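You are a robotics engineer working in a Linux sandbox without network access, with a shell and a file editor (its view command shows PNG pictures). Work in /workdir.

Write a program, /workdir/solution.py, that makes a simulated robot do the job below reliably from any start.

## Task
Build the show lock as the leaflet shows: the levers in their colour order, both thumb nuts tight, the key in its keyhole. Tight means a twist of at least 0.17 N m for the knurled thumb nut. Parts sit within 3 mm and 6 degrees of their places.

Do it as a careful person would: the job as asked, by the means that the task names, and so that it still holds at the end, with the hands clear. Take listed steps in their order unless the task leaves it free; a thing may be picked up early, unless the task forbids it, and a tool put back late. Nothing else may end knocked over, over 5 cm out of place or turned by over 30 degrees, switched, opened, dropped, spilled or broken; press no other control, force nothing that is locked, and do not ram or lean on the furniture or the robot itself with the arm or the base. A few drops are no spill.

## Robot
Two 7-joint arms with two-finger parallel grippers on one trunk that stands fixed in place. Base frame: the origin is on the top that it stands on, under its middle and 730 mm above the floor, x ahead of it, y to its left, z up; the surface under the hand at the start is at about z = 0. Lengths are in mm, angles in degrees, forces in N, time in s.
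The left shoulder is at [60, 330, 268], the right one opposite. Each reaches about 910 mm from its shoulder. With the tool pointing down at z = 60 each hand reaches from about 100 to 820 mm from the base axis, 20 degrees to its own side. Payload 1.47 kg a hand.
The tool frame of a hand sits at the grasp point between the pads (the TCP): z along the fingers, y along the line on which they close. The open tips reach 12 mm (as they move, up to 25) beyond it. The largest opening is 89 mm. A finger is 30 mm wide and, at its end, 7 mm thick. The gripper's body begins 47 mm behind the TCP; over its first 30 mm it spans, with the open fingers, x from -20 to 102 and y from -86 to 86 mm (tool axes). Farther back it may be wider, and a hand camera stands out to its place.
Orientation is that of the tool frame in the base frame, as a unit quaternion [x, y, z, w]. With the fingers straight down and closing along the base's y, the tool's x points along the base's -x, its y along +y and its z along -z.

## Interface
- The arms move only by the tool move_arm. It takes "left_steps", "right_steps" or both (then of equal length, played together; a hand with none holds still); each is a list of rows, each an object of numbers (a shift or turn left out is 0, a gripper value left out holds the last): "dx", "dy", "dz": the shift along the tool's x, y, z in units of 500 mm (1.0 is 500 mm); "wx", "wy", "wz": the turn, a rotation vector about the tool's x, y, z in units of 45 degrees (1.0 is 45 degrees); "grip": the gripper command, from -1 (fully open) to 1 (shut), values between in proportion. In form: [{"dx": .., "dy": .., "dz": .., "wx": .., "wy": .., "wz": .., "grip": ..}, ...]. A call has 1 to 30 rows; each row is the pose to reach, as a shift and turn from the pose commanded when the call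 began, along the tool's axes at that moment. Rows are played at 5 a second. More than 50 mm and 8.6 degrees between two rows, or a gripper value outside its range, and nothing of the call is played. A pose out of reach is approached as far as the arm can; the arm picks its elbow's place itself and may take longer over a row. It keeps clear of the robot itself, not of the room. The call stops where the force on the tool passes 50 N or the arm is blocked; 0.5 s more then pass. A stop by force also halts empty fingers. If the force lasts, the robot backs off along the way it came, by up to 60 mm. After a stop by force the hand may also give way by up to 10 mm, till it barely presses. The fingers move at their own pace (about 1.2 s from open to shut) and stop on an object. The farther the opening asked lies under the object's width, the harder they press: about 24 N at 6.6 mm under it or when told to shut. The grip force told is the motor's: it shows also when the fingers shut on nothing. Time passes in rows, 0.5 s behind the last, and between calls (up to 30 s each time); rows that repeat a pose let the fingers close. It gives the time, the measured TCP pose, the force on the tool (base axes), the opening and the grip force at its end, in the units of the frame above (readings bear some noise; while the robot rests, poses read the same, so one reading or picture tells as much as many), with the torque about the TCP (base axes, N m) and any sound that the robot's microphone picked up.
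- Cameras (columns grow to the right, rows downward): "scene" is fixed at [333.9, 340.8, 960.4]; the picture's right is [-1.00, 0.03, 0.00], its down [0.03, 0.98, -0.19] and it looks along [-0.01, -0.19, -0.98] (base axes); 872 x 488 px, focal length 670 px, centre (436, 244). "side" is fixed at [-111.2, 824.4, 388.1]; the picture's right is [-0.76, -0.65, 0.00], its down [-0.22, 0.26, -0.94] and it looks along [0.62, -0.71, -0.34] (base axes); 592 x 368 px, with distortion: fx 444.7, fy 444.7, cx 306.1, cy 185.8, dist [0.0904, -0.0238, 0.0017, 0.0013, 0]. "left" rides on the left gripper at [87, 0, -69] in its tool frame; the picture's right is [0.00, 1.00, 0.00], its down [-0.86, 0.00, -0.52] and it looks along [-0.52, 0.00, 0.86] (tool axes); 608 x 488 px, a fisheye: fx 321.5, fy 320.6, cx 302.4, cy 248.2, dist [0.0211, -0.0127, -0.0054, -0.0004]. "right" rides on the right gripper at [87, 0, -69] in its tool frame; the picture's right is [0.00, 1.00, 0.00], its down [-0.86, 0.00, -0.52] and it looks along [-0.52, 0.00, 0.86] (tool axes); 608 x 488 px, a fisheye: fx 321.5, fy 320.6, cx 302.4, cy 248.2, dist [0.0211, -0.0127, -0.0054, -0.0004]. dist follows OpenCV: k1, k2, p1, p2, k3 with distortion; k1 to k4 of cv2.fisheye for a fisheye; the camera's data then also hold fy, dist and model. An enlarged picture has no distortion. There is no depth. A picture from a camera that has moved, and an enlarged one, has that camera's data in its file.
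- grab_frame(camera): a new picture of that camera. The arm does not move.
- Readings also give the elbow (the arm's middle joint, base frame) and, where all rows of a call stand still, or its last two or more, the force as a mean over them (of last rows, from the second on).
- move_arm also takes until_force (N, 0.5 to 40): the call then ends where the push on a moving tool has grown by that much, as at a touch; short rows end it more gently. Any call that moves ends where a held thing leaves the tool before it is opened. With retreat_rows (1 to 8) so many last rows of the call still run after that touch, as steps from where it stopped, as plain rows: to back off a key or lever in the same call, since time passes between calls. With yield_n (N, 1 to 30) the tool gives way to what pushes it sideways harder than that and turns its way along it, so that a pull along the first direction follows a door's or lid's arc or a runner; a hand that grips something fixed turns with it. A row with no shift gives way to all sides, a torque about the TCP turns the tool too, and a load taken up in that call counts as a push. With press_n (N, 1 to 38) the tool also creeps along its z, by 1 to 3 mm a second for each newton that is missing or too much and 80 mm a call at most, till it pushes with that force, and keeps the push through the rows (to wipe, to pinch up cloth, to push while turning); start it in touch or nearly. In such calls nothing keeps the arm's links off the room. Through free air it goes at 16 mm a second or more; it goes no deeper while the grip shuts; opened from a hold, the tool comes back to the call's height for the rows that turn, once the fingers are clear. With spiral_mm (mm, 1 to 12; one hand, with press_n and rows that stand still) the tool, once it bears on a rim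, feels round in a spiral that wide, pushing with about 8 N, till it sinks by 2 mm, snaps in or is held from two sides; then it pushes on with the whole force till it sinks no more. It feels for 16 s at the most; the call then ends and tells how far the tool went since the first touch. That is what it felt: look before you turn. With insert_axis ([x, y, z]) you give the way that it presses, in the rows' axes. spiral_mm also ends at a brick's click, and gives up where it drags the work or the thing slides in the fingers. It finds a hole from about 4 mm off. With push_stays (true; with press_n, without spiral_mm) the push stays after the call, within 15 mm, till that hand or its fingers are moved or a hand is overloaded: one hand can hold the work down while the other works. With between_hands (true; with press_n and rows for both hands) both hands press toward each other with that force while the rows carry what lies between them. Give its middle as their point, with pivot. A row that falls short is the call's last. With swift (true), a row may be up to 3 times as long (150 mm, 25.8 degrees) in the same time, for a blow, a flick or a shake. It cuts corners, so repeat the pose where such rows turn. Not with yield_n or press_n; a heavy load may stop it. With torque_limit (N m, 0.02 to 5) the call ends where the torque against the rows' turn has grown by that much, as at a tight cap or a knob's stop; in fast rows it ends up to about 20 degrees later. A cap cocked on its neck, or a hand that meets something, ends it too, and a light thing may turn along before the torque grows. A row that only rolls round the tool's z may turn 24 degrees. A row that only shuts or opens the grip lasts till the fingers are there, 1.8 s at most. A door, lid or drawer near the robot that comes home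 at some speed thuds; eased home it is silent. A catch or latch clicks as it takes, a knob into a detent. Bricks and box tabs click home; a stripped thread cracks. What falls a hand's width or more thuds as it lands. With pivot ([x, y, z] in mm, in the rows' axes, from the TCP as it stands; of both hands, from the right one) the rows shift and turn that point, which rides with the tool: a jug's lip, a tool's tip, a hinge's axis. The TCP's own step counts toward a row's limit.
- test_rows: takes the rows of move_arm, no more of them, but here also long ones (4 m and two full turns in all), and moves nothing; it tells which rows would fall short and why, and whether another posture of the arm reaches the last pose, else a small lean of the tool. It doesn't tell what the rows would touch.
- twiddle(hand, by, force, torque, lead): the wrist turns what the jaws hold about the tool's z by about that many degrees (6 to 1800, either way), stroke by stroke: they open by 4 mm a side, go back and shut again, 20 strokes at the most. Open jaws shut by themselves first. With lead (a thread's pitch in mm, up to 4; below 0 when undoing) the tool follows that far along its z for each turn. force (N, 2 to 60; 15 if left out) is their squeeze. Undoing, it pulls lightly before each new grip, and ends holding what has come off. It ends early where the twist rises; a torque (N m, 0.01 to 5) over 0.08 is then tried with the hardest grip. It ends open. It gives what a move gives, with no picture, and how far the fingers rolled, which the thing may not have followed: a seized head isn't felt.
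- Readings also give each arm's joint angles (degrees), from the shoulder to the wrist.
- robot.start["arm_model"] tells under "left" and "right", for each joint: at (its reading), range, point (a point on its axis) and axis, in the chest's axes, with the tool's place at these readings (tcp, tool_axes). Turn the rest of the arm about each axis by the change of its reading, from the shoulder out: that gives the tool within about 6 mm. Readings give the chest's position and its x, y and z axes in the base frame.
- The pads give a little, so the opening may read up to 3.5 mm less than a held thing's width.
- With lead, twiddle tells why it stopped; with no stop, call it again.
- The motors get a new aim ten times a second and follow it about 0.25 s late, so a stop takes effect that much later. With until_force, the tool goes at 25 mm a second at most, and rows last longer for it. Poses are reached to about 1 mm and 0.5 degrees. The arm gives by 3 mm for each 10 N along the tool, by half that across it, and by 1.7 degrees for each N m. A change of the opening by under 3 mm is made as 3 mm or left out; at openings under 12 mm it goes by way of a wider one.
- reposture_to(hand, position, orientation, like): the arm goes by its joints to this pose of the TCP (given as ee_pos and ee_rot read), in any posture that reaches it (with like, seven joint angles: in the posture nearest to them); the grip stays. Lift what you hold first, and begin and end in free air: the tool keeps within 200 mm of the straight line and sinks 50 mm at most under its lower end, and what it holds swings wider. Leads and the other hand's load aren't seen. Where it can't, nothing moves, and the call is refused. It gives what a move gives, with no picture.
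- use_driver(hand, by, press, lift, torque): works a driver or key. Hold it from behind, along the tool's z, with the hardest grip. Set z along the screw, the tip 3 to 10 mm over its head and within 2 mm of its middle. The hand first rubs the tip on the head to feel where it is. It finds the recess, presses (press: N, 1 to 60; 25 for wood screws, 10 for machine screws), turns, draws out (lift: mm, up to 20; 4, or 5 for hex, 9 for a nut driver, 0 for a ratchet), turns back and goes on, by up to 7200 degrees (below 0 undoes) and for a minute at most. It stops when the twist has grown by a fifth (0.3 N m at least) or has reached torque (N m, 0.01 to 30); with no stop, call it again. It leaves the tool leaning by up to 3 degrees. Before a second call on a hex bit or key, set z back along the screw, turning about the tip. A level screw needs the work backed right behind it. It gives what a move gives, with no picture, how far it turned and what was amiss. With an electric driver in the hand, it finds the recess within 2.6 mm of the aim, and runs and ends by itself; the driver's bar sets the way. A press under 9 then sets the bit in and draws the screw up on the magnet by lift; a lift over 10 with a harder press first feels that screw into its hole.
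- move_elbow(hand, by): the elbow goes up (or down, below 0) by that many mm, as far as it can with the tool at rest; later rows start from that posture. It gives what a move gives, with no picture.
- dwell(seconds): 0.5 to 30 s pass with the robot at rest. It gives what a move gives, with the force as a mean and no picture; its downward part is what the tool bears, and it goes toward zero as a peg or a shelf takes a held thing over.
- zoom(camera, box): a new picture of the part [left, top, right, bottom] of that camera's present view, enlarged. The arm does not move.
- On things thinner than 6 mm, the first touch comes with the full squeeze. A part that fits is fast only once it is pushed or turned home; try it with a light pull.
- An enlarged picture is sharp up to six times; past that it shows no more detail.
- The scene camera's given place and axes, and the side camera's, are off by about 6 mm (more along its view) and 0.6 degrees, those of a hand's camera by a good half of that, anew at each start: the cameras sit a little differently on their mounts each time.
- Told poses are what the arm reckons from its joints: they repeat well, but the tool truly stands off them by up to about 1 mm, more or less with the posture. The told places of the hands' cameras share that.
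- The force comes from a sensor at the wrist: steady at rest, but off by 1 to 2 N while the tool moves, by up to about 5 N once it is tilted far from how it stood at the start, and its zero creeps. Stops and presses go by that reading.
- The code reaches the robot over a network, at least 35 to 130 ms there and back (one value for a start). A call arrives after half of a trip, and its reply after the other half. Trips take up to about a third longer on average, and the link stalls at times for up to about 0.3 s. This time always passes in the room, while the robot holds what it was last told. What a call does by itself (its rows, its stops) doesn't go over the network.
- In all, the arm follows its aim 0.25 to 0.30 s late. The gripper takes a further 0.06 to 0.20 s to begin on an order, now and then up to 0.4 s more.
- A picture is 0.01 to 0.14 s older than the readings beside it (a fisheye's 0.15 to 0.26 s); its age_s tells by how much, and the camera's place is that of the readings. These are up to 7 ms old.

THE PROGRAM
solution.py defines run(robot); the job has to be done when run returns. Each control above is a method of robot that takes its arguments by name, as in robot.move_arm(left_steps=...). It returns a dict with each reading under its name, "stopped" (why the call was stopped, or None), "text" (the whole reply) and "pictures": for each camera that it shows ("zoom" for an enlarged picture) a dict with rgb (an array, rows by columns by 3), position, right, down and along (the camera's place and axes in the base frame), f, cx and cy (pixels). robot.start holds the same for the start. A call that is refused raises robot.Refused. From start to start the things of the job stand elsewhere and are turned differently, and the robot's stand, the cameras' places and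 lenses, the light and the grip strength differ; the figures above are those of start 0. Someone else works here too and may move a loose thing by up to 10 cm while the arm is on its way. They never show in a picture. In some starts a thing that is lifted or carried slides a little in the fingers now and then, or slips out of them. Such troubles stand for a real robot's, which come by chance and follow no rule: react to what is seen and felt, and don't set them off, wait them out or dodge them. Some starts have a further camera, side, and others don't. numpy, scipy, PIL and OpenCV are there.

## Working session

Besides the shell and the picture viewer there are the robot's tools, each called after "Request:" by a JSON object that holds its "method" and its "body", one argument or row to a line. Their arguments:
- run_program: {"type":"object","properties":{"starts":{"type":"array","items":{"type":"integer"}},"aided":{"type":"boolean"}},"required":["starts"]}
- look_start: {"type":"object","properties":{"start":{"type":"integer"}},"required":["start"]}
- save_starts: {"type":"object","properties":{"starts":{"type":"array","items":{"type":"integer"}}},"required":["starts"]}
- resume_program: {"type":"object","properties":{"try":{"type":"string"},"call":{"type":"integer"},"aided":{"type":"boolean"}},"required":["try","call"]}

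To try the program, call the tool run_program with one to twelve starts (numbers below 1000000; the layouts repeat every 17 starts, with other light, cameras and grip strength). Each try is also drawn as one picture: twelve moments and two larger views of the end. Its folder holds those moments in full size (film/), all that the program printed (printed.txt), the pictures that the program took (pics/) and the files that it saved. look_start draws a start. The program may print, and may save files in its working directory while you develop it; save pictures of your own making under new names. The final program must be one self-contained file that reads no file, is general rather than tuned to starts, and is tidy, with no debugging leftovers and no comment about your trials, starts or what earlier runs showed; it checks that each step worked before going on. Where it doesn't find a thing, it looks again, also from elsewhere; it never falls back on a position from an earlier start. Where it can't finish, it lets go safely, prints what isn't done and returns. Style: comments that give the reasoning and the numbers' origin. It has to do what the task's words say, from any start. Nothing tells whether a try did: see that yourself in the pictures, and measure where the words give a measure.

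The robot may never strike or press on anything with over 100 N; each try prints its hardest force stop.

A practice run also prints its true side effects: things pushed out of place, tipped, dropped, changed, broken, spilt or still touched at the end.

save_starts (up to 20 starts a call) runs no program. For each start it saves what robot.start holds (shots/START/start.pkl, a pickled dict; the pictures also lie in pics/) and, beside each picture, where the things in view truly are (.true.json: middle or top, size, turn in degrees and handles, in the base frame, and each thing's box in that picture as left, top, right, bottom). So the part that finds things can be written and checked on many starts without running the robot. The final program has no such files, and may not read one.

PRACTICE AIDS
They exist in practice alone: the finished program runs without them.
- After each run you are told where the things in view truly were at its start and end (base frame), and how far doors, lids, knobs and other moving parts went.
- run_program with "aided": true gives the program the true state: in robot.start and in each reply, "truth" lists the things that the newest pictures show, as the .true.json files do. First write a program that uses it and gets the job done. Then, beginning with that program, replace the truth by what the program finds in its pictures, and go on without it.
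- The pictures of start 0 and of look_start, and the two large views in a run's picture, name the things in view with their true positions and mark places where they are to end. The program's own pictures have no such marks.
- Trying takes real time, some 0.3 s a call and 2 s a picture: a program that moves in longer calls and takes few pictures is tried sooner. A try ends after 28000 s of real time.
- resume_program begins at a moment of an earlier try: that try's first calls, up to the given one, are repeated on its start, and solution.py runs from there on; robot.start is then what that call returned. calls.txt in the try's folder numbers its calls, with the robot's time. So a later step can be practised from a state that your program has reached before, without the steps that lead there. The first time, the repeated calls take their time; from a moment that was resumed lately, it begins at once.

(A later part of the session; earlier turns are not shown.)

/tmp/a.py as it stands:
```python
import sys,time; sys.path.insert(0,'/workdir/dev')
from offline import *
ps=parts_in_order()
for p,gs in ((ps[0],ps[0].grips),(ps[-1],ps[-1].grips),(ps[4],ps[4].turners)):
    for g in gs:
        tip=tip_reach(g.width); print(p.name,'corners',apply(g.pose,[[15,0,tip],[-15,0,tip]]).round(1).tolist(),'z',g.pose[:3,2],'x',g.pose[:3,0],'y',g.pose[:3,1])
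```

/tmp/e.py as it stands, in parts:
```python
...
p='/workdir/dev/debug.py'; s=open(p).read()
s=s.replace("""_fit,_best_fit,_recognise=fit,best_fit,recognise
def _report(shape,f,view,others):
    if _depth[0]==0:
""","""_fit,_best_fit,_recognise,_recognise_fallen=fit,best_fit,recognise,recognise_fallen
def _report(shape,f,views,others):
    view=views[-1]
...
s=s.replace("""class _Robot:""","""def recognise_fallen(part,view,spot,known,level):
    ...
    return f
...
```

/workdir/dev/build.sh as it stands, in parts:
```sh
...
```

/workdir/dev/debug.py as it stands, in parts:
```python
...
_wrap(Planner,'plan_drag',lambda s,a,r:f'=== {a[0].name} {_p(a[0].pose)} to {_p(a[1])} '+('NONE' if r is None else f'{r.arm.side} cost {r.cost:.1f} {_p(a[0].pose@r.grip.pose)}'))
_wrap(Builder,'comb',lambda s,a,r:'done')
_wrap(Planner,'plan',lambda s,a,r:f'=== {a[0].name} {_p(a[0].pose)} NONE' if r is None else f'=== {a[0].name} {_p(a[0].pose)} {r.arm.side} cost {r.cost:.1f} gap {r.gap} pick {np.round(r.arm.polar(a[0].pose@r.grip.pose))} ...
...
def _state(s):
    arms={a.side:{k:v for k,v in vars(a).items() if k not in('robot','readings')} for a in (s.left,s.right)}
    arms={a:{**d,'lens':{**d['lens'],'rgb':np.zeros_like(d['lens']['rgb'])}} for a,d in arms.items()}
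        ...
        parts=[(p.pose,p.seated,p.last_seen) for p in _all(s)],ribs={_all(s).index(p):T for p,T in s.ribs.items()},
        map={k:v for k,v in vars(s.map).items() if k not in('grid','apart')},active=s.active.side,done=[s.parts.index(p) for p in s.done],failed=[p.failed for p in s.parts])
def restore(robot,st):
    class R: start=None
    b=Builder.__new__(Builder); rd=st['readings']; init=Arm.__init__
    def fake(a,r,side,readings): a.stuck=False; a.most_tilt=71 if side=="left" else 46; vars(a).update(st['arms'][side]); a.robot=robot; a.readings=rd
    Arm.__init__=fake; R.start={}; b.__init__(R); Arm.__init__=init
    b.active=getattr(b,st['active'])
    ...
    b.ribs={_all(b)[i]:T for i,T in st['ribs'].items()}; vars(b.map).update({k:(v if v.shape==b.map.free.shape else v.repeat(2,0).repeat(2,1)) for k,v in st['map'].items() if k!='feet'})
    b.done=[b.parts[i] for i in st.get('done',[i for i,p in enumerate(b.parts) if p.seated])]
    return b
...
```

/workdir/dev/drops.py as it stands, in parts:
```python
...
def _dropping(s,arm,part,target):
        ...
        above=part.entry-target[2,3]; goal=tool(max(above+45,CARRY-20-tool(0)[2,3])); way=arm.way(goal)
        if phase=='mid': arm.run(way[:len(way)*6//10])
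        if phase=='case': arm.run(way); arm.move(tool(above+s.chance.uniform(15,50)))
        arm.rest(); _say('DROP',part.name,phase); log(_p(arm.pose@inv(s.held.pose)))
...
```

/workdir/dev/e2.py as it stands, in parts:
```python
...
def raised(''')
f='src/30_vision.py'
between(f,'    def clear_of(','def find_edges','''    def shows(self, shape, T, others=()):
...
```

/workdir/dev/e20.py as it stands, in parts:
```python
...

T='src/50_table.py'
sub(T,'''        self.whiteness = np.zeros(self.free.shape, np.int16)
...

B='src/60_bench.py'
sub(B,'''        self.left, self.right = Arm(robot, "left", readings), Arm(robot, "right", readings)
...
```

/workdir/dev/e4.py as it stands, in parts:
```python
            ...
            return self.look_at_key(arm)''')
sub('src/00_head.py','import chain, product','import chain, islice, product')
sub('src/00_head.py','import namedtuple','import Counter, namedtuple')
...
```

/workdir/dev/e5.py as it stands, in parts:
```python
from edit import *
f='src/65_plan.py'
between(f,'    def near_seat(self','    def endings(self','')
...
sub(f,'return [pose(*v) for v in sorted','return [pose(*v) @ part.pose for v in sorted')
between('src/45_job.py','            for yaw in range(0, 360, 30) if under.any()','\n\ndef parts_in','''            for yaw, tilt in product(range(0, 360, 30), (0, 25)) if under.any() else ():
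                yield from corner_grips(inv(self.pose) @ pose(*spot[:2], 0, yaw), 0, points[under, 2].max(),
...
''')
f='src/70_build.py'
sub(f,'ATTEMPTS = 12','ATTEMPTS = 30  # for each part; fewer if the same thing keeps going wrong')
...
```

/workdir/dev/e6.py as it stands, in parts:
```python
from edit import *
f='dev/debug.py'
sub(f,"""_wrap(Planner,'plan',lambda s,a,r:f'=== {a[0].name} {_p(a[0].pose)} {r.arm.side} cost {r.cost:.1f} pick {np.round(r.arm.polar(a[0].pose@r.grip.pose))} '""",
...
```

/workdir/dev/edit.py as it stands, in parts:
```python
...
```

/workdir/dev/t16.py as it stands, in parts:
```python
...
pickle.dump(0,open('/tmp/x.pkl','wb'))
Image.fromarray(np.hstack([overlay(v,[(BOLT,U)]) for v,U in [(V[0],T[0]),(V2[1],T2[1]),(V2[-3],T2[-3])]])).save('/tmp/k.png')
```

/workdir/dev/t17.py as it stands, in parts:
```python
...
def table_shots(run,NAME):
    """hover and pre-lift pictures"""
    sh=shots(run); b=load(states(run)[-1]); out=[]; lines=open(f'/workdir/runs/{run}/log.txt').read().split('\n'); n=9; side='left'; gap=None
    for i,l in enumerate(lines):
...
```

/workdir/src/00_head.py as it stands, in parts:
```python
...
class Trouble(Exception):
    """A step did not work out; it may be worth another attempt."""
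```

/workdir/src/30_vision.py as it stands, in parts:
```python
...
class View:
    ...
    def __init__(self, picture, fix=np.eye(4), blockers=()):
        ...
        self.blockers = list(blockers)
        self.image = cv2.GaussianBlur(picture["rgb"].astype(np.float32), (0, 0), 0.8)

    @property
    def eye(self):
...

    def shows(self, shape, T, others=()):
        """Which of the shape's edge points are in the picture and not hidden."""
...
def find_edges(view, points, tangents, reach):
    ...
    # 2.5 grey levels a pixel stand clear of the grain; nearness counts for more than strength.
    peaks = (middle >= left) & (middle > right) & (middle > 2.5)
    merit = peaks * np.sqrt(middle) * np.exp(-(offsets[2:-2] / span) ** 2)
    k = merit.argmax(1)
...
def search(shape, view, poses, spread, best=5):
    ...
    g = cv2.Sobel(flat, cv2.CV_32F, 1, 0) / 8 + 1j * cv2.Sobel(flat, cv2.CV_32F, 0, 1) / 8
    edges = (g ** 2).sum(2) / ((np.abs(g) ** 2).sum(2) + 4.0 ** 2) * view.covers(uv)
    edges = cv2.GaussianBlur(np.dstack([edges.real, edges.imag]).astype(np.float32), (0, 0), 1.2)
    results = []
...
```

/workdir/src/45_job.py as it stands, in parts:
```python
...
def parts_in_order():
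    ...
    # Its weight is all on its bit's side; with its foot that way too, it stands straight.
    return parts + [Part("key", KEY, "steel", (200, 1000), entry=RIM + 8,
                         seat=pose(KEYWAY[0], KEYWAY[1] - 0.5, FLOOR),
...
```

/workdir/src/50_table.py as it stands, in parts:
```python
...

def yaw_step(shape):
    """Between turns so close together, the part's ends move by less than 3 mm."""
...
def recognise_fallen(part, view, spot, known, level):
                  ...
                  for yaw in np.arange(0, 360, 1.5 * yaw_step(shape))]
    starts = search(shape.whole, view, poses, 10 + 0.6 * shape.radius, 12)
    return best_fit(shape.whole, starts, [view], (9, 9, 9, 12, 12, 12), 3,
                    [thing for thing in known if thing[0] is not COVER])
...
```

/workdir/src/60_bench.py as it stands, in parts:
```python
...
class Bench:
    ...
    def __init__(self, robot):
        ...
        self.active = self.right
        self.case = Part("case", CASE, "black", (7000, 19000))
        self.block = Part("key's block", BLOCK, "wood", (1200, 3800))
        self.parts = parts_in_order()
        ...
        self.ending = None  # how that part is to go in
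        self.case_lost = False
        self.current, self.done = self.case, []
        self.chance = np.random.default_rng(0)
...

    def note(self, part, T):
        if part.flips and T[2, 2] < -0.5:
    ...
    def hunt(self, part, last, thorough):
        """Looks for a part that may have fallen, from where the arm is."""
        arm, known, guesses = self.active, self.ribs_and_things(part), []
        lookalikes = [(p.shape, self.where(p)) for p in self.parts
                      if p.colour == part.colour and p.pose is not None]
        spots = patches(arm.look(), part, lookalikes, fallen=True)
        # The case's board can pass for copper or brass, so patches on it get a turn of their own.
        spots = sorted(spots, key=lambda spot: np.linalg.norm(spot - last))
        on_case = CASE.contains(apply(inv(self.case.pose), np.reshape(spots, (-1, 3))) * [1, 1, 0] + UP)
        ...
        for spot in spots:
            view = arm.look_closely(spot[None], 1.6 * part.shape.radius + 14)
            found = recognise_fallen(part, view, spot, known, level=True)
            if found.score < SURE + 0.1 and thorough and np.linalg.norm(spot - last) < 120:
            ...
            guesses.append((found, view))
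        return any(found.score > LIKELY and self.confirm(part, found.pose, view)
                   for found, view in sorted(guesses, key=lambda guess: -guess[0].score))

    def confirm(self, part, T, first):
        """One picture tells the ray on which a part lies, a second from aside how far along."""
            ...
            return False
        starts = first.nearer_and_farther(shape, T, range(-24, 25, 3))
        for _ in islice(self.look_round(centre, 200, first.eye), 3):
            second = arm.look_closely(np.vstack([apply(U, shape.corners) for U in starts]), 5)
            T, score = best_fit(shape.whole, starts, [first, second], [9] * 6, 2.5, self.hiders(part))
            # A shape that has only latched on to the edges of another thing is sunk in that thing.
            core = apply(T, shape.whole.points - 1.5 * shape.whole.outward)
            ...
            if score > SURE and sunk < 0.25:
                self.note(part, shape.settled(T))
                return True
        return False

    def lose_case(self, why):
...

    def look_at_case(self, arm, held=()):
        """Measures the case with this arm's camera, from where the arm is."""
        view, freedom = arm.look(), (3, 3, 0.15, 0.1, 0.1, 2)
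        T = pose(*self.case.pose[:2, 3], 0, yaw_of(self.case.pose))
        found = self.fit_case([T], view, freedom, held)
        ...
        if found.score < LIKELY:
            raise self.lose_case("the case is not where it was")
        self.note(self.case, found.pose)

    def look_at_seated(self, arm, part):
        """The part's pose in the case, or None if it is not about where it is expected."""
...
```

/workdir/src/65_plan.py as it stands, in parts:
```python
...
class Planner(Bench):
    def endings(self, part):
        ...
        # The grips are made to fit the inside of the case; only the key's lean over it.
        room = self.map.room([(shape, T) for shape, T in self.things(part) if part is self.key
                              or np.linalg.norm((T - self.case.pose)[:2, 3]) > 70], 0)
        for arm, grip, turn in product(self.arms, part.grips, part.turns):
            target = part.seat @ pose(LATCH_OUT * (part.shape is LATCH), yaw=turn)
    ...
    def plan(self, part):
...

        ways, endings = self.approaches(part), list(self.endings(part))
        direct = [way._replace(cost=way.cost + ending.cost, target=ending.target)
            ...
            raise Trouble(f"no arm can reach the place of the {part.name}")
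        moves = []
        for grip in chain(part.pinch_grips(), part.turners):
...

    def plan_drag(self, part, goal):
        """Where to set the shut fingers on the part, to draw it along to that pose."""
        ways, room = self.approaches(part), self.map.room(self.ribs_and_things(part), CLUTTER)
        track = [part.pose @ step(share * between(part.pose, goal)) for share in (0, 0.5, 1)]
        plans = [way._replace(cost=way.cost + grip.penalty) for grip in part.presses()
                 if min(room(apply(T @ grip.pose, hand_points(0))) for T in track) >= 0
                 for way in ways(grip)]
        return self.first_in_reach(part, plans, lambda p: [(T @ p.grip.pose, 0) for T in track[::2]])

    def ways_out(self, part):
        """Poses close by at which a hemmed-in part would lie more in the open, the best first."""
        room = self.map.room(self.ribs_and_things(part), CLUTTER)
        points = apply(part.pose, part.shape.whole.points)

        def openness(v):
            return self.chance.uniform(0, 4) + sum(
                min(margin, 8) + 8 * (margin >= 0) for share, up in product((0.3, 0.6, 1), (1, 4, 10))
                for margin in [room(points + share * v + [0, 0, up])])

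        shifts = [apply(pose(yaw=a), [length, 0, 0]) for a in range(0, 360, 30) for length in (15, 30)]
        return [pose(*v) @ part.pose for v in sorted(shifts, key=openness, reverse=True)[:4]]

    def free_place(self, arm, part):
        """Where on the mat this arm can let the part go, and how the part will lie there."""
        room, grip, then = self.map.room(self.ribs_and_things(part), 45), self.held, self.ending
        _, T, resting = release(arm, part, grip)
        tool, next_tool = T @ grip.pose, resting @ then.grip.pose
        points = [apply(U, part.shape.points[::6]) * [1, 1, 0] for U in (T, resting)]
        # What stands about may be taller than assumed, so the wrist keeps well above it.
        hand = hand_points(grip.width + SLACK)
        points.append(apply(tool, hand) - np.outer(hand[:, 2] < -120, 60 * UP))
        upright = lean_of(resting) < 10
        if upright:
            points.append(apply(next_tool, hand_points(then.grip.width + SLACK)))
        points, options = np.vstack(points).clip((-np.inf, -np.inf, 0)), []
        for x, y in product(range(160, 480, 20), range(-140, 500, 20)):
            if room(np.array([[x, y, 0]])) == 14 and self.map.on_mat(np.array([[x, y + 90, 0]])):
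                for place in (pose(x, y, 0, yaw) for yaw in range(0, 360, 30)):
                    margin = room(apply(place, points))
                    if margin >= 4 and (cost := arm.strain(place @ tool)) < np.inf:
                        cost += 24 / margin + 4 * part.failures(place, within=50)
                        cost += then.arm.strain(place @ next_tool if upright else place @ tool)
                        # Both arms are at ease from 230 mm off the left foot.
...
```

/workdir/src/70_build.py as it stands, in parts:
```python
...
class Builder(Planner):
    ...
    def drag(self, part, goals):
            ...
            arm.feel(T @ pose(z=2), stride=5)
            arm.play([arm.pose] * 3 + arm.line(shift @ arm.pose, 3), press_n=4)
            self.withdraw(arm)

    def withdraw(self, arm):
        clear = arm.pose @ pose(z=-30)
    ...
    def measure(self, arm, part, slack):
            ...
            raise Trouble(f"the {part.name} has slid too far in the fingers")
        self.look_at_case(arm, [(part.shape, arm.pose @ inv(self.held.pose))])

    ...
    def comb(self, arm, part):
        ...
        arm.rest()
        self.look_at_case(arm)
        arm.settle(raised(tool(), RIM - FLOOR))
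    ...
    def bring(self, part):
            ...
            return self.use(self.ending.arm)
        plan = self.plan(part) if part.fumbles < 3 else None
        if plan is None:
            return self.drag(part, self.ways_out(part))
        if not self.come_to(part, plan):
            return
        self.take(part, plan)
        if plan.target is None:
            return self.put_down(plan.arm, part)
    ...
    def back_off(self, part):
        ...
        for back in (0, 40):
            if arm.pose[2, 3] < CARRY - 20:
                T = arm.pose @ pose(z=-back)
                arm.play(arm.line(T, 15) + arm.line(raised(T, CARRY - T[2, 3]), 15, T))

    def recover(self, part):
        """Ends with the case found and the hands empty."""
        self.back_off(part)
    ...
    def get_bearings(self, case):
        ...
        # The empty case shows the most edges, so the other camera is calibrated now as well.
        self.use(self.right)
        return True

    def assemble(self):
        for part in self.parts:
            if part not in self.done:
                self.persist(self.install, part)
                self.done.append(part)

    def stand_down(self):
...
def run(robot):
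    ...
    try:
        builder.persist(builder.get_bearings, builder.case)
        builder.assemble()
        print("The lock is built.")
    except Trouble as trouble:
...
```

```bash
cd /workdir/dev; cat > e21.py <<'EOF'
from edit import *
V='src/30_vision.py'
sub(V,'''        self.image = cv2.GaussianBlur(picture["rgb"].astype(np.float32), (0, 0), 0.8)
''','''        self.image = cv2.GaussianBlur(picture["rgb"].astype(np.float32), (0, 0), 0.8)
        self.heeded = np.ones(self.image.shape[:2], np.uint8)  # where edges count
''')
sub(V,'''    def shows(self, shape, T, others=()):''','''    def heeds(self, uv):
        return cv2.remap(self.heeded, uv.astype(np.float32), None, cv2.INTER_NEAREST) > 0

    def shows(self, shape, T, others=()):''')
sub(V,'''    peaks = (middle >= left) & (middle > right) & (middle > 2.5)
''','''    peaks = (middle >= left) & (middle > right) & (middle > 2.5) & view.heeds(line[:, 2:-2])
''')
sub(V,'''+ 4.0 ** 2) * view.covers(uv)
''','''+ 4.0 ** 2) * (view.covers(uv) & view.heeds(uv))
''')
T='src/50_table.py'
sub(T,'''def yaw_step(shape):''','''def heed_colour(view, part, mat, spot):
    """Lets only edges by the part's colour count, lest its shape be fitted to other things."""
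    if part.colour not in ("steel", "black"):
        # Brightened, so that its shaded sides count too.
        mask = opened(coloured(1.8 * view.image, mat, part.colour), 2).astype(np.uint8)
        view.heeded = cv2.dilate(mask, disc(4 * view.picture["f"] / np.linalg.norm(spot - view.eye)))
    return view


def yaw_step(shape):''')

B='src/60_bench.py'
sub(B,'''        spots = patches(arm.look(), part, lookalikes, fallen=True)
''','''        wide = arm.look()
        self.review_case(wide)
        spots, mat = patches(wide, part, lookalikes, fallen=True), mat_colour(wide.image)
''')
sub(B,'''        arm, known, guesses = self.active, self.ribs_and_things(part), []
        lookalikes = [(p.shape, self.where(p)) for p in self.parts
                      if p.colour == part.colour and p.pose is not None]
        wide = arm.look()
        self.review_case(wide)
''','''        arm, wide = self.active, self.active.look()
        self.review_case(wide)
        known, guesses = self.ribs_and_things(part), []
        lookalikes = [(p.shape, self.where(p)) for p in self.parts
                      if p.colour == part.colour and p.pose is not None]
''')
sub(B,'''            view = arm.look_closely(spot[None], 1.6 * part.shape.radius + 14)
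''','''            view = heed_colour(arm.look_closely(spot[None], 1.6 * part.shape.radius + 14), part, mat, spot)
''')
sub(B,'self.confirm(part, found.pose, view)','self.confirm(part, found.pose, view, mat)')
sub(B,'def confirm(self, part, T, first):','def confirm(self, part, T, first, mat):')
sub(B,'''            T, score = best_fit(shape.whole, starts, [first, second], [9] * 6, 2.5, self.hiders(part))
''','''            options = [first, heed_colour(second, part, mat, centre)], [9] * 6, 2.5, self.hiders(part)
            T, score = best_fit(shape.whole, starts, *options)
            # A flat thing tipped one way looks much as if tipped the other; most lie at rest.
            at_rest = fit(shape.whole, shape.laid(T, shape.settles(-T[2, :3])), *options)
            if at_rest.score > score - 0.05:
                T, score = at_rest
''')
sub(B,'''                self.note(part, shape.settled(T))
                return True
''','''                self.note(part, shape.settled(T))
                self.review_case(arm.look())
                return True
''')
sub(B,'''    def look_at_case(self, arm, held=()):
        """Measures the case with this arm's camera, from where the arm is."""
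        view, freedom = arm.look(), (3, 3, 0.15, 0.1, 0.1, 2)
''','''    def review_case(self, view):
        """Whatever falls on the case or is dragged over it may shift it."""
        if angle(view.pose[:3, 2], self.case.pose[:3, 3] - view.eye) < 30:
            with suppress(Trouble):
                self.measure_case(view)

    def measure_case(self, view, held=()):
        freedom = 3, 3, 0.15, 0.1, 0.1, 2
''')
sub(B,'''            raise self.lose_case("the case is not where it was")
        self.note(self.case, found.pose)
''','''            raise self.lose_case("the case is not where it was")
        self.case_lost = False
        self.note(self.case, found.pose)
''')
sub(B,'''        self.case = Part("case", CASE, "black", (7000, 19000))
''','''        # The case can be held by a wall, above the latch and between the other parts.
        self.case = Part("case", CASE, "black", (7000, 19000), grips=[
            *grips(30, -44.5, RIM - 11, 3, [0, 180]), *grips(-25, -44.5, RIM - 11, 3, [0, 180]),
            *grips(-10, 44.5, RIM - 11, 3, [0, 180]), *grips(-62.5, -3, RIM - 11, 3, [90, 270])])
''')
sub(B,'''        self.case_lost = False
        self.current''','''        self.case_lost = self.case_slid = False
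        self.current''')
sub(B,'''    def note(self, part, T):''','''    def surroundings(self, but=None):
        """Those that are not part of the lock."""
        return [(shape, T) for shape, T in self.ribs_and_things(but)
                if np.linalg.norm((T - self.case.pose)[:2, 3]) > 70]

    def note(self, part, T):''')

P='src/65_plan.py'
sub(P,'''        room = self.map.room([(shape, T) for shape, T in self.things(part) if part is self.key
                              or np.linalg.norm((T - self.case.pose)[:2, 3]) > 70], 0)
''','''        room = self.map.room(self.things(part) if part is self.key else self.surroundings(part), 0)
''')
between(P,'''        ways, endings = self.approaches(part), list(self.endings(part))''','''        moves = []''','''        ways, every = self.approaches(part), list(self.endings(part))
        # Rather than come to an awkward ending, or one that has failed, the part changes hands.
        for most in (20, 45):
            endings = [ending for ending in every if ending.cost - ending.grip.penalty < most]
            direct = [way._replace(cost=way.cost + ending.cost, target=ending.target)
                      for ending in endings for way in ways(ending.grip) if way.arm is ending.arm]
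            self.ending = self.first_in_reach(part, direct, lambda plan: at_part(plan) + at_case(plan))
            if self.ending:
                return self.ending
            as_it_lies = [ending for ending in endings if lean_of(part.pose @ ending.grip.pose) > 122]
            self.ending = self.first_in_reach(part, as_it_lies or endings, at_case)
            if self.ending:
                break
        else:
            raise OutOfReach(f"no arm can reach the place of the {part.name}")
''')
between(P,'''    def plan_drag(''','''    def free_place(''','''    def plan_drag(self, part, goal):
        """Where to set the shut fingers on the part, to draw it along to that pose."""
        ways, room = self.approaches(part), self.map.room(self.ribs_and_things(part), CLUTTER)
        track = [part.pose @ step(share * between(part.pose, goal)) for share in np.linspace(0, 1, 9)]
        plans = [way._replace(cost=way.cost + grip.penalty) for grip in part.presses()
                 if all(room(apply(T @ grip.pose, hand_points(0))) >= 0 for T in track)
                 for way in ways(grip)]
        return self.first_in_reach(part, plans, lambda p: [(T @ p.grip.pose, 0) for T in track[::8]])

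    def ways_out(self, part):
        """Poses to which a hemmed-in part could be dragged for a better hold, the best first."""
        room = self.map.room(self.ribs_and_things(part), CLUTTER)
        points, holds = apply(part.pose, part.shape.whole.points), list(part.pinch_grips())
        hands = [apply(part.pose @ grip.pose, hand_points(grip.width + SNUG))
                 for grip in holds[::len(holds) // 40 + 1] + part.grips]

        def merit(v):
            track = np.linspace(v / 8, v, 8)
            margins = np.array([[room(points + u + up * UP) for up in (1, 4, 10)] for u in track])
            # It may lean on something at first, but must not plough on through it.
            ploughed = np.linalg.norm(track[margins[:, 1] < 0], axis=1).max(initial=0)
            return (np.mean(np.minimum(margins, 8) + 8 * (margins >= 0)) - max(0, ploughed - 15) / 2
                    + 10 * any(room(hand + v) >= 1 for hand in hands)
                    - np.linalg.norm(v) / 30 + self.chance.uniform(0, 1))

        shifts = [apply(pose(yaw=a), [length, 0, 0])
                  for a, length in product(range(0, 360, 15), (15, 30, 60, 100, 150))]
        return [pose(*v) @ part.pose for v in sorted(shifts, key=merit, reverse=True)[:6]]

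    def plan_slide(self):
        """How to slide the case away from the left foot, and by what shift.

        42 mm keeps it within the 5 cm that anything may end from where it was.
        """
        case, room = self.case, self.map.room(self.surroundings(), CLUTTER)
        plans = [way for ways in [self.approaches(case)] for grip in case.grips for way in ways(grip)]
        away = unit((case.pose[:3, 3] - self.left.shoulder) * [1, 1, 0])
        footprint = apply(case.pose, CASE.points) * [1, 1, 0]
        for length, turn in product((42, 28), (0, 25, -25, 50, -50)):
            shift = length * apply(pose(yaw=turn), away)
            ends = case.pose, pose(*shift) @ case.pose
            if min(room(footprint + share * shift) for share in (0.5, 1)) >= 2:
                if plan := self.first_in_reach(case, plans, lambda p: [(T @ p.grip.pose, p.gap) for T in ends]):
                    return plan, shift
        return None, None

''')
sub(P,'''        upright = lean_of(resting) < 10
        if upright:
''','''        ready = lean_of(next_tool) > 122
        if ready:
''')
sub(P,'next_tool if upright else','next_tool if ready else')
sub('src/00_head.py','''it may be worth another attempt."""
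''','''it may be worth another attempt."""


class OutOfReach(Trouble):
    """It will not work out as long as the case stands where it does."""
''')

U='src/70_build.py'
sub(U,'self.look_at_case(arm, [(part.shape, arm.pose @ inv(self.held.pose))])','self.measure_case(arm.look(), [(part.shape, arm.pose @ inv(self.held.pose))])')
sub(U,'self.look_at_case(arm)','self.measure_case(arm.look())',0)
sub(U,'arm.line(shift @ arm.pose, 3), press_n=4)','arm.line(shift @ arm.pose, 4), np.inf, press_n=4)')
sub(U,'''    def withdraw(self, arm):''','''    def slide_case(self):
        """Gets the case away from the left foot, close to which neither arm works well."""
        plan, shift = self.plan_slide()
        if plan:
            arm = plan.arm
            arm.set_gap(plan.gap)
            arm.travel(hover(self.case.pose @ plan.grip.pose))
            arm.rest()
            self.measure_case(arm.look())
            self.reach_down(arm, self.case, self.case.pose @ plan.grip.pose)
            arm.set_gap(0)
            self.check_grip(arm, self.case, plan.grip)
            hold, self.case_slid = inv(arm.pose) @ self.case.pose, True
            arm.feel(pose(*shift) @ arm.pose, force=12, stride=4)
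            self.note(self.case, arm.pose @ hold)
            arm.set_gap(plan.gap)
            self.withdraw(arm)
            arm.rest()
            self.measure_case(arm.look())
        self.case_slid = True

    def withdraw(self, arm):''')
sub(U,'''            if arm.pose[2, 3] < CARRY - 20:
                T = arm.pose @ pose(z=-back)
                arm.play(arm.line(T, 15) + arm.line(raised(T, CARRY - T[2, 3]), 15, T))
''','''            T = arm.pose @ pose(z=-back)
            with suppress(Trouble):
                if arm.pose[2, 3] < CARRY - 20:
                    arm.run(arm.line(T, 15) + arm.line(raised(T, CARRY - T[2, 3]), 15, T))
''')
sub(U,'''        plan = self.plan(part) if part.fumbles < 3 else None
''','''        try:
            plan = self.plan(part) if part.fumbles < 3 else None
        except OutOfReach:
            if self.case_slid or any(p.shape is COVER for p in self.done):
                raise
            return self.slide_case()
''')
sub(U,'''        self.use(self.right)
        return True
''','''        self.use(self.right)
        return True

    def make_room(self, case):
        # With its middle nearer than this, the case's nearest places are at the arms' limits.
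        if not self.case_slid and np.linalg.norm(case.pose[:2, 3] - self.left.shoulder[:2]) < 230:
            self.slide_case()
        return True
''')
sub(U,'''        builder.persist(builder.get_bearings, builder.case)
''','''        builder.persist(builder.get_bearings, builder.case)
        builder.persist(builder.make_room, builder.case)
''')
sub('src/45_job.py','''Part("key", KEY, "steel", (200, 1000), entry=RIM + 8,''','''Part("key", KEY, "steel", (200, 1000), entry=RIM + 8, snag=12,''')

D='dev/debug.py'
sub(D,'''    class R: start=None''','''    class R: start=None''')
sub(D,'''def fake(a,r,side,readings): a.stuck=False;''','''def fake(a,r,side,readings,table): a.table=table; a.short=[]; a.stuck=False;''')
sub(D,'''R.start={}; ''','''R.start={'arm_model':{'left':{'point':[[60,330,0]]},'right':{'point':[[60,-330,0]]}}}; ''')
sub(D,'''if k not in('robot','readings')}''','''if k not in('robot','readings','table')}''')
sub(D,'''if k not in('grid','apart')}''','''if k not in('grid','apart','leaflet')}''')
sub(D,'''    b.done=[b.parts''','''    b.map.raise_leaflet()
    b.done=[b.parts''')
sub(D,'''_wrap(Builder,'comb',''','''_wrap(Planner,'plan_slide',lambda s,a,r:'NONE' if r[0] is None else f'=== {r[0].arm.side} {_p(s.case.pose@r[0].grip.pose)} {np.round(r[1])}')
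_wrap(Builder,'slide_case',lambda s,a,r:_p(s.case.pose))
_wrap(Arm,'fall_short',lambda s,a,r:'')
_wrap(Builder,'comb',''')
EOF
python3 e21.py; cd ..; grep -n "look_at_case" src/*; dev/build.sh debug; ls dev; ls runs | tail -20
```

```text
2285 solution.py
above.png
build.sh
d_case.py
d_parts.py
d_parts2.py
debug.py
dims.py
drops.py
e1.py
e2.py
e20.py
e21.py
e3.py
e4.py
e5.py
e6.py
edit.py
env.py
fix0.pkl
gather.py
ins.py
l.sh
lg.sh
logs.py
mkres.py
mont.py
offline.py
om.py
ortho.py
p_fine.py
p_reach.py
p_reach2.py
probe_lib.py
t1.py
t10.py
t11.py
t12.py
t13.py
t14.py
t15.py
t16.py
t17.py
t18.py
t2.py
t3.py
t4.py
t5.py
t6.py
t7.py
t8.py
t9.py
t_col.py
t_lab.py
t_p2.py
t_patch.py
t_ring.py
018_start14
018_start15
018_start16
018_start3
018_start6
018_start7
018_start8
018_start9
019_start34
019_start35
019_start36
019_start37
019_start38
019_start39
019_start41
019_start43
019_start44
019_start46
019_start47
019_start50
```

```bash
cd /workdir/dev; cat > t20.py <<'EOF'
from offline import *
import time
from multiprocessing import Pool
def job(a):
    run,c,name,spot=a
    sh=shots(run); st=[f for f in states(run) if int(f.split('_')[-2])<=c][-1]; b=load(st)
    part=[p for p in b.parts if p.name==name and p not in b.done][0]; part.pose=None; part.seated=False
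    k=max(n for n in sh if n<=c); f=sh[k]; w=sh[max(n for n in sh if n<=c and 'zoom' not in sh[n])]
    arm=b.left if 'left' in w else b.right
    v=View(pic(f),arm.fix); mat=mat_colour(View(pic(w)).image); spot=np.array(spot)
    known=b.ribs_and_things(part); out=[]
    heed_colour(v,part,mat,spot)
    t=time.time()
    fs=[recognise_fallen(part,v,spot,known,l) for l in (True,False)]
    g=max(fs,key=lambda f:f.score)
    im=overlay(v,[(part.shape.whole,g.pose)]); im=(im*(0.6+0.4*v.heeded[...,None])).astype(np.uint8)
    cv2.putText(im,f'{run[4:]} c{c} {fs[0].score:.2f} {fs[1].score:.2f}',(4,30),0,1,(255,255,0),2)
    return f'{run} c{c} {name} '+' | '.join(f'{f.score:.2f} {P(f.pose)}' for f in fs)+f' {time.time()-t:.0f}s',im
jobs=[]
for a in sys.argv[1:]:
    run,cs=a.split(':'); run='019_start'+run if '_' not in run else run
    for c in cs.split(','):
        l=[l for l in open(f'/workdir/runs/{run}/log.txt') if f' c{c}] fallen?' in l][0]
        m=re.search(r'fallen\? (.*?) \[(.*?)\]',l); jobs.append((run,int(c),m[1],[float(x) for x in m[2].split()]))
with Pool(4) as p: res=p.map(job,jobs)
for t,_ in res: print(t)
ims=[cv2.resize(im,(400,400)) for _,im in res]
while len(ims)%4: ims.append(0*ims[0])
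Image.fromarray(np.vstack([np.hstack(ims[i:i+4]) for i in range(0,len(ims),4)])).save('/tmp/k.png')
EOF
nproc; for a in 36:666 39:621 39:662 43:487 47:471 50:506 50:535; do grep " c${a#*:}\] fallen" /workdir/runs/019_start${a%:*}/log.txt | cut -c1-130; done; python3 t20.py 36:666 39:621,662 43:487 47:471 50:506,535
```

```text
2
[1103s c666] fallen? blue lever [358. 159.  20.] True 0.57 (370.0,137.6,32.5 y-91.6 l89.6)
[1103s c666] fallen? blue lever [358. 159.  20.] False 1.00 (375.4,151.7,27.1 y95.0 l76.3)
[998s c621] fallen? purple lever [312. 169.  20.] True 0.88 (318.8,164.7,44.7 y-91.6 l8.7)
[1062s c662] fallen? purple lever [342. 186.  20.] True 0.75 (317.4,163.6,35.4 y-85.8 l4.1)
[820s c487] fallen? red lever [312. 135.  20.] True 0.59 (306.4,136.0,30.9 y-91.0 l12.7)
[820s c487] fallen? red lever [312. 135.  20.] False 1.00 (332.8,132.6,26.7 y98.2 l75.0)
[822s c471] fallen? red lever [527. 228.  20.] True 0.38 (553.4,190.8,23.7 y90.0 l88.6)
[822s c471] fallen? red lever [527. 228.  20.] False 0.78 (545.8,237.9,52.9 y-93.4 l83.2)
[739s c506] fallen? green lever [365. 184.  20.] True 0.77 (348.5,174.2,33.0 y-91.8 l1.4)
[739s c506] fallen? green lever [365. 184.  20.] False 0.65 (377.0,150.6,65.3 y-66.3 l80.0)
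[817s c535] fallen? green lever [358. 186.  20.] True 0.83 (392.7,157.2,34.9 y89.3 l85.9)
019_start36 c666 blue lever 0.49 (351.1,158.6,35.9 y-96.4 l165.9) | 0.97 (353.6,158.3,33.1 y-95.4 l41.8) 75s
019_start39 c621 purple lever 0.88 (318.8,164.7,44.8 y-91.6 l8.7) | 0.88 (318.8,164.7,44.8 y-91.6 l8.7) 81s
019_start39 c662 purple lever 0.60 (340.6,191.2,28.9 y140.5 l98.2) | 0.75 (339.9,194.6,53.0 y-33.4 l91.2) 76s
019_start43 c487 red lever 0.65 (307.0,136.0,31.8 y-90.8 l12.3) | 0.96 (308.0,136.1,31.4 y-90.2 l32.9) 78s
019_start47 c471 red lever 0.46 (527.5,230.0,3.0 y-3.4 l14.6) | 0.74 (525.9,227.3,13.4 y2.2 l28.9) 61s
019_start50 c506 green lever 0.41 (356.1,188.5,41.1 y88.8 l85.2) | 0.62 (353.6,174.0,62.9 y101.0 l84.8) 60s
019_start50 c535 green lever 0.23 (360.0,183.7,46.1 y-100.7 l87.1) | 0.64 (356.8,182.8,60.0 y-79.4 l100.1) 60s
```

View /tmp/k.png

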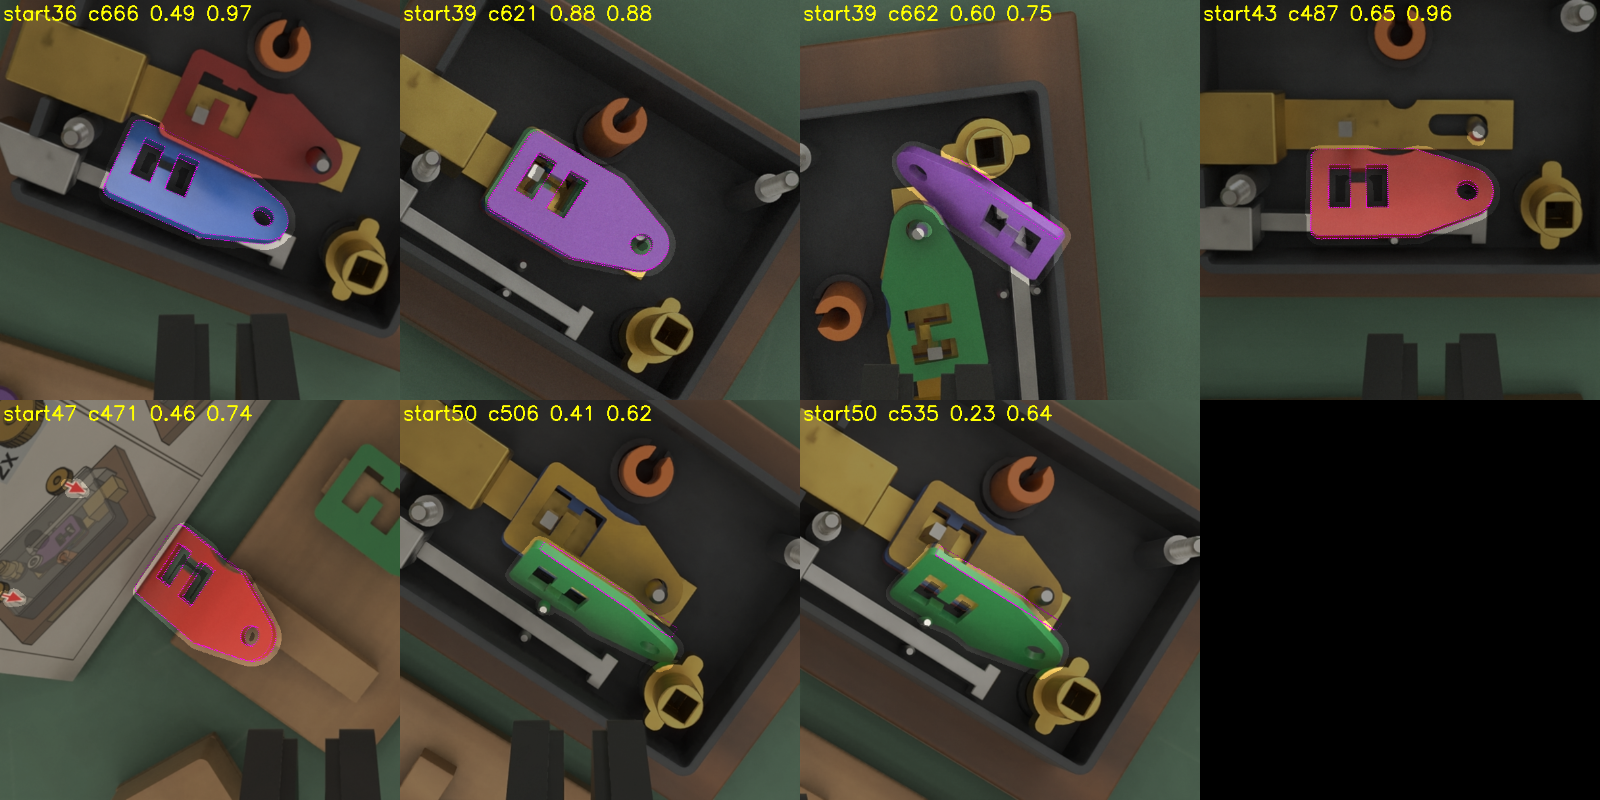

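```bash
cd /workdir/dev; python3 - <<'EOF'
from edit import *
T='src/50_table.py'
sub(T,'''    starts = search(shape.whole, view, poses, 10 + 0.6 * shape.radius, 12)
''','''    # Seen edge on it would fit any straight line; such poses are left to views from elsewhere.
    sizes = np.array([ConvexHull(view.project(apply(T, shape.corners))).volume for T in poses])
    poses = list(compress(poses, sizes > 0.4 * sizes.max()))
    starts = search(shape.whole, view, poses, 10 + 0.6 * shape.radius, 12)
''')
EOF
sed -i 's/Pool(4)/Pool(2)/' t20.py; OMP_NUM_THREADS=1 python3 t20.py 39:662 47:471 50:506,535
```

```text
019_start39 c662 purple lever 0.40 (336.3,162.4,21.5 y49.2 l9.3) | 0.91 (334.0,188.9,40.8 y-40.6 l124.4) 31s
019_start47 c471 red lever 0.46 (527.5,230.0,3.0 y-3.4 l14.6) | 0.74 (525.9,227.3,13.4 y2.2 l28.9) 31s
019_start50 c506 green lever 0.23 (371.5,183.3,36.1 y-78.8 l6.7) | 0.76 (363.0,182.8,36.6 y-91.1 l58.9) 30s
019_start50 c535 green lever 0.36 (363.1,184.9,32.0 y-100.9 l171.3) | 0.92 (366.0,183.1,38.0 y-91.0 l121.3) 29s
```

View /tmp/k.png

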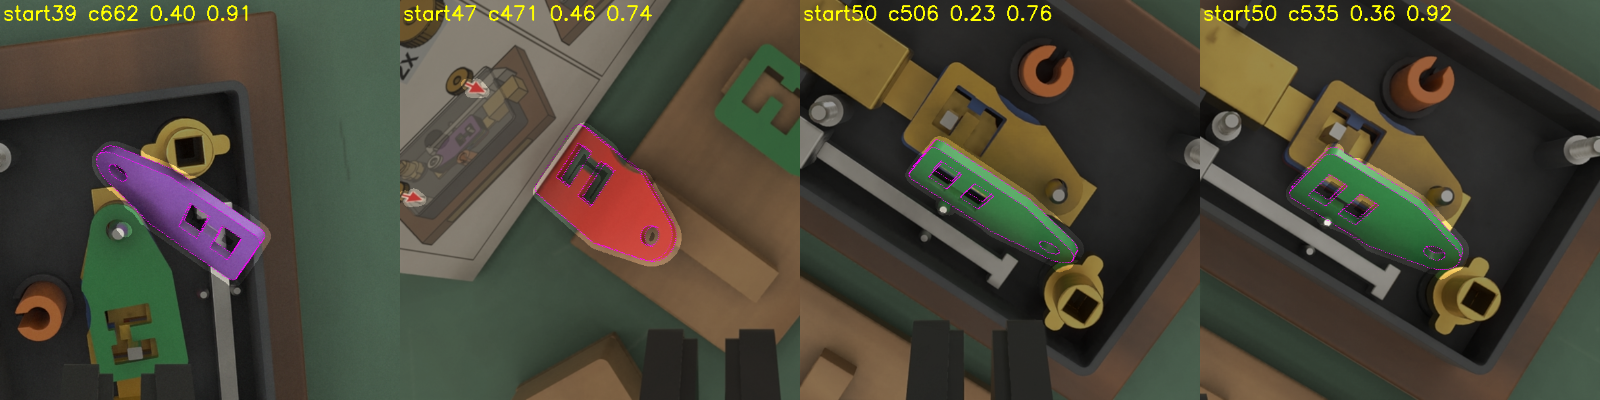

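```bash
cd /workdir/dev; python3 - <<'EOF'
from edit import *
B='src/60_bench.py'
sub(B,'''        starts = first.nearer_and_farther(shape, T, range(-24, 25, 3))
''','''        # Turned over about its length, a part may look much the same.
        over = pose(*shape.centre, *((180, 0, 0) if shape is KEY else (0, 0, 180))) @ pose(*-shape.centre)
        starts = [U for V in (T, T @ over) for U in first.nearer_and_farther(shape, V, range(-24, 25, 3))]
''')
sub('dev/t20.py',"    im=overlay(","    pickle.dump((st,name,g.pose),open(f'/tmp/fallen_{run[-2:]}_{c}.pkl','wb'))\n    im=overlay(")
EOF
OMP_NUM_THREADS=1 python3 t20.py 36:666 39:621,662 43:487 47:471 50:535 >/dev/null
cat > t21.py <<'EOF'
from offline import *
import time
Arm.reaches=lambda s,*a:True
Arm.set_gap=lambda s,g:None
Bench.use=lambda s,a:None
for f in sorted(glob.glob('/tmp/fallen_*.pkl')):
    st,name,T=pickle.load(open(f,'rb')); b=load(st)
    p=[q for q in b.parts if q.name==name][0]; p.seated=False; b.note(p,T)
    t=time.time(); r=b.plan(p)
    print(f[12:],p.name,P(inv(b.case.pose)@p.pose), None if r is None else (r.arm.side,round(r.cost,1),r.grip.width,r.gap,r.arm.polar(p.pose@r.grip.pose).round(),r.target is not None),f'{time.time()-t:.1f}s')
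    if r is not None and r.target is None:
        c,T,R=release(r.arm,p,r.grip); print('   release',round(c,1),P(T),P(R))
    t=time.time(); g=b.ways_out(p); rs=[b.plan_drag(p,x) for x in g]
    print('   drag',[((inv(b.case.pose)@x-inv(b.case.pose)@p.pose)[:2,3].round(),r is not None) for x,r in zip(g,rs)],f'{time.time()-t:.1f}s')
EOF
python3 t21.py
```

```text
36_666.pkl blue lever (8.1,25.2,33.1 y-3.0 l41.7) None 0.3s
   drag [(array([ -6., 150.]), True), (array([ 33., 146.]), True), (array([22., 98.]), True), (array([ -4., 100.]), True), (array([-2., 60.]), True), (array([13., 59.]), True)] 2.3s
39_621.pkl purple lever (-2.7,4.3,44.5 y-1.7 l8.7) ('left', np.float64(10.4), 30, 35.0, array([-37., 324.,  64., -54.,  -0.,  -9.,  -0.]), True) 0.3s
   drag [(array([-15.,   0.]), True), (array([ 8., 13.]), True), (array([-14.,   4.]), True), (array([11., 11.]), True), (array([-14.,  -4.]), True), (array([14., -4.]), True)] 4.0s
39_662.pkl purple lever (-26.9,19.5,40.5 y49.4 l124.5) None 0.3s
   drag [(array([13., -8.]), True), (array([  4., -14.]), True), (array([  7., -13.]), True), (array([ 11., -11.]), True), (array([-39., 145.]), True), (array([  0., 150.]), True)] 4.0s
43_487.pkl red lever (1.7,23.9,31.4 y-0.2 l33.0) None 0.3s
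   drag [(array([ -0., 150.]), True), (array([ -0., 100.]), True), (array([13.,  8.]), True), (array([-0., 60.]), True), (array([-39., 145.]), True), (array([ 75., 130.]), True)] 2.5s
47_471.pkl red lever (-285.4,-105.5,14.0 y-178.6 l28.8) ('left', np.float64(9.8), 30, 40.0, array([-12., 478.,  37.,  14.,  -0.,  30.,   0.]), False) 0.4s
   release 1.1 (0.0,-0.0,4.6 y-179.8 l8.9) (-0.2,-0.0,0.0 y-179.8 l0.0)
   drag [(array([ 8., 13.]), True), (array([11., 10.]), True), (array([13.,  7.]), True), (array([15.,  4.]), True), (array([  7., -29.]), True), (array([15., -0.]), True)] 3.2s
50_535.pkl green lever (-9.9,17.9,38.0 y-0.2 l121.3) None 0.3s
   drag [(array([ -2., 150.]), True), (array([-41., 144.]), True), (array([ 37., 145.]), True), (array([24., 97.]), True), (array([-27.,  96.]), True), (array([ -1., 100.]), True)] 4.0s
```

```bash
cd /workdir/dev; python3 - <<'EOF'
from edit import *
P='src/65_plan.py'
sub(P,'''            track = np.linspace(v / 8, v, 8)
''','''            track = np.linspace(0, v, int(np.linalg.norm(v) / 7) + 1)[1:]
''')
sub(P,'- max(0, ploughed - 15) / 2','- 2 * max(0, ploughed - 16)')
D='dev/drops.py'
between(D,"_DROPS=","_todo=",'''_DROPS={0:'red lift,green mid,purple lift',2:'blue lift,gold mid,key lift',
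3:'red mid,gold lift,purple lift',4:'red lift,blue mid,green lift,key mid',
5:'blue lift,green lift,purple mid',9:'red lift,gold lift,green mid',
10:'blue mid,green lift,collar mid',12:'red lift,purple lift,key lift',
13:'red lift,gold mid,purple lift',16:'blue lift,green mid,key mid'}
ATTEMPTS=14
''')
sub(D,"        if phase=='mid': arm.run(way[:len(way)*6//10])\n","        if phase=='mid': arm.run(way[:len(way)*4//10])\n        if phase=='lift': arm.move(raised(arm.pose,-s.chance.uniform(0,1)*60)); arm.move(raised(arm.pose,0))\n")
EOF
python3 t21.py | grep -v release | cut -c1-260; cd ..; dev/build.sh debug drops
```

```text
36_666.pkl blue lever (8.1,25.2,33.1 y-3.0 l41.7) None 0.3s
   drag [(array([-13.,   7.]), True), (array([-8., 13.]), True), (array([-15.,  -1.]), True), (array([-15.,   3.]), True), (array([-11.,  10.]), True), (array([10., 11.]), True)] 3.4s
39_621.pkl purple lever (-2.7,4.3,44.5 y-1.7 l8.7) ('left', np.float64(10.4), 30, 35.0, array([-37., 324.,  64., -54.,  -0.,  -9.,  -0.]), True) 0.3s
   drag [(array([-15.,   0.]), True), (array([-14.,   4.]), True), (array([ 8., 13.]), True), (array([-14.,  -4.]), True), (array([-11., -11.]), True), (array([-13.,  -7.]), True)] 3.9s
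39_662.pkl purple lever (-26.9,19.5,40.5 y49.4 l124.5) None 0.3s
   drag [(array([13., -8.]), True), (array([  4., -14.]), True), (array([  7., -13.]), True), (array([ 11., -11.]), True), (array([-11., -11.]), True), (array([-15.,   0.]), True)] 4.0s
43_487.pkl red lever (1.7,23.9,31.4 y-0.2 l33.0) None 0.3s
   drag [(array([13.,  8.]), True), (array([14.,  4.]), True), (array([-13.,   7.]), True), (array([-11.,  11.]), True), (array([-14.,   4.]), True), (array([13., -7.]), True)] 3.4s
47_471.pkl red lever (-285.4,-105.5,14.0 y-178.6 l28.8) ('left', np.float64(9.8), 30, 40.0, array([-12., 478.,  37.,  14.,  -0.,  30.,   0.]), False) 0.4s
   drag [(array([ 8., 13.]), True), (array([13.,  7.]), True), (array([15.,  4.]), True), (array([ 4., 14.]), True), (array([11., 10.]), True), (array([15., -0.]), True)] 3.4s
50_535.pkl green lever (-9.9,17.9,38.0 y-0.2 l121.3) None 0.3s
   drag [(array([14.,  4.]), True), (array([13.,  8.]), True), (array([15.,  0.]), True), (array([10., 11.]), True), (array([15., -4.]), True), (array([ 7., 13.]), True)] 4.2s
2320 solution.py
```

```bash
cd /workdir/dev; cat > torque.py <<'EOF'

# ---- torque check (debug only)
_tighten=Builder.tighten
def _tq(s,arm,part):
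    _tighten(s,arm,part)
    if np.linalg.norm(s.case.pose[:2,3]-(60,330))>260: return
    T=s.where(part)@s.ending.grip.pose
    arm.set_gap(33); arm.travel(hover(T)); s.reach_down(arm,part,T); arm.set_gap(0); arm.rest()
    T0=arm.pose; m0=arm.readings[arm.side+'_torque'][2]; out=[]
    for k in range(10):
        arm.play([arm.pose@pose(yaw=1.0)]*3); arm.rest(); m=arm.readings[arm.side+'_torque'][2]-m0
        out.append((round(between(T0,arm.pose)[5],1),round(m,3)))
        if abs(m)>0.2: break
    log('TORQUE',out); arm.set_gap(33); s.withdraw(arm)
Builder.tighten=_tq
EOF
cd ..; dev/build.sh debug drops torque; mkdir -p keep/src_020; cp src/* keep/src_020/
```

```text
2335 solution.py
```

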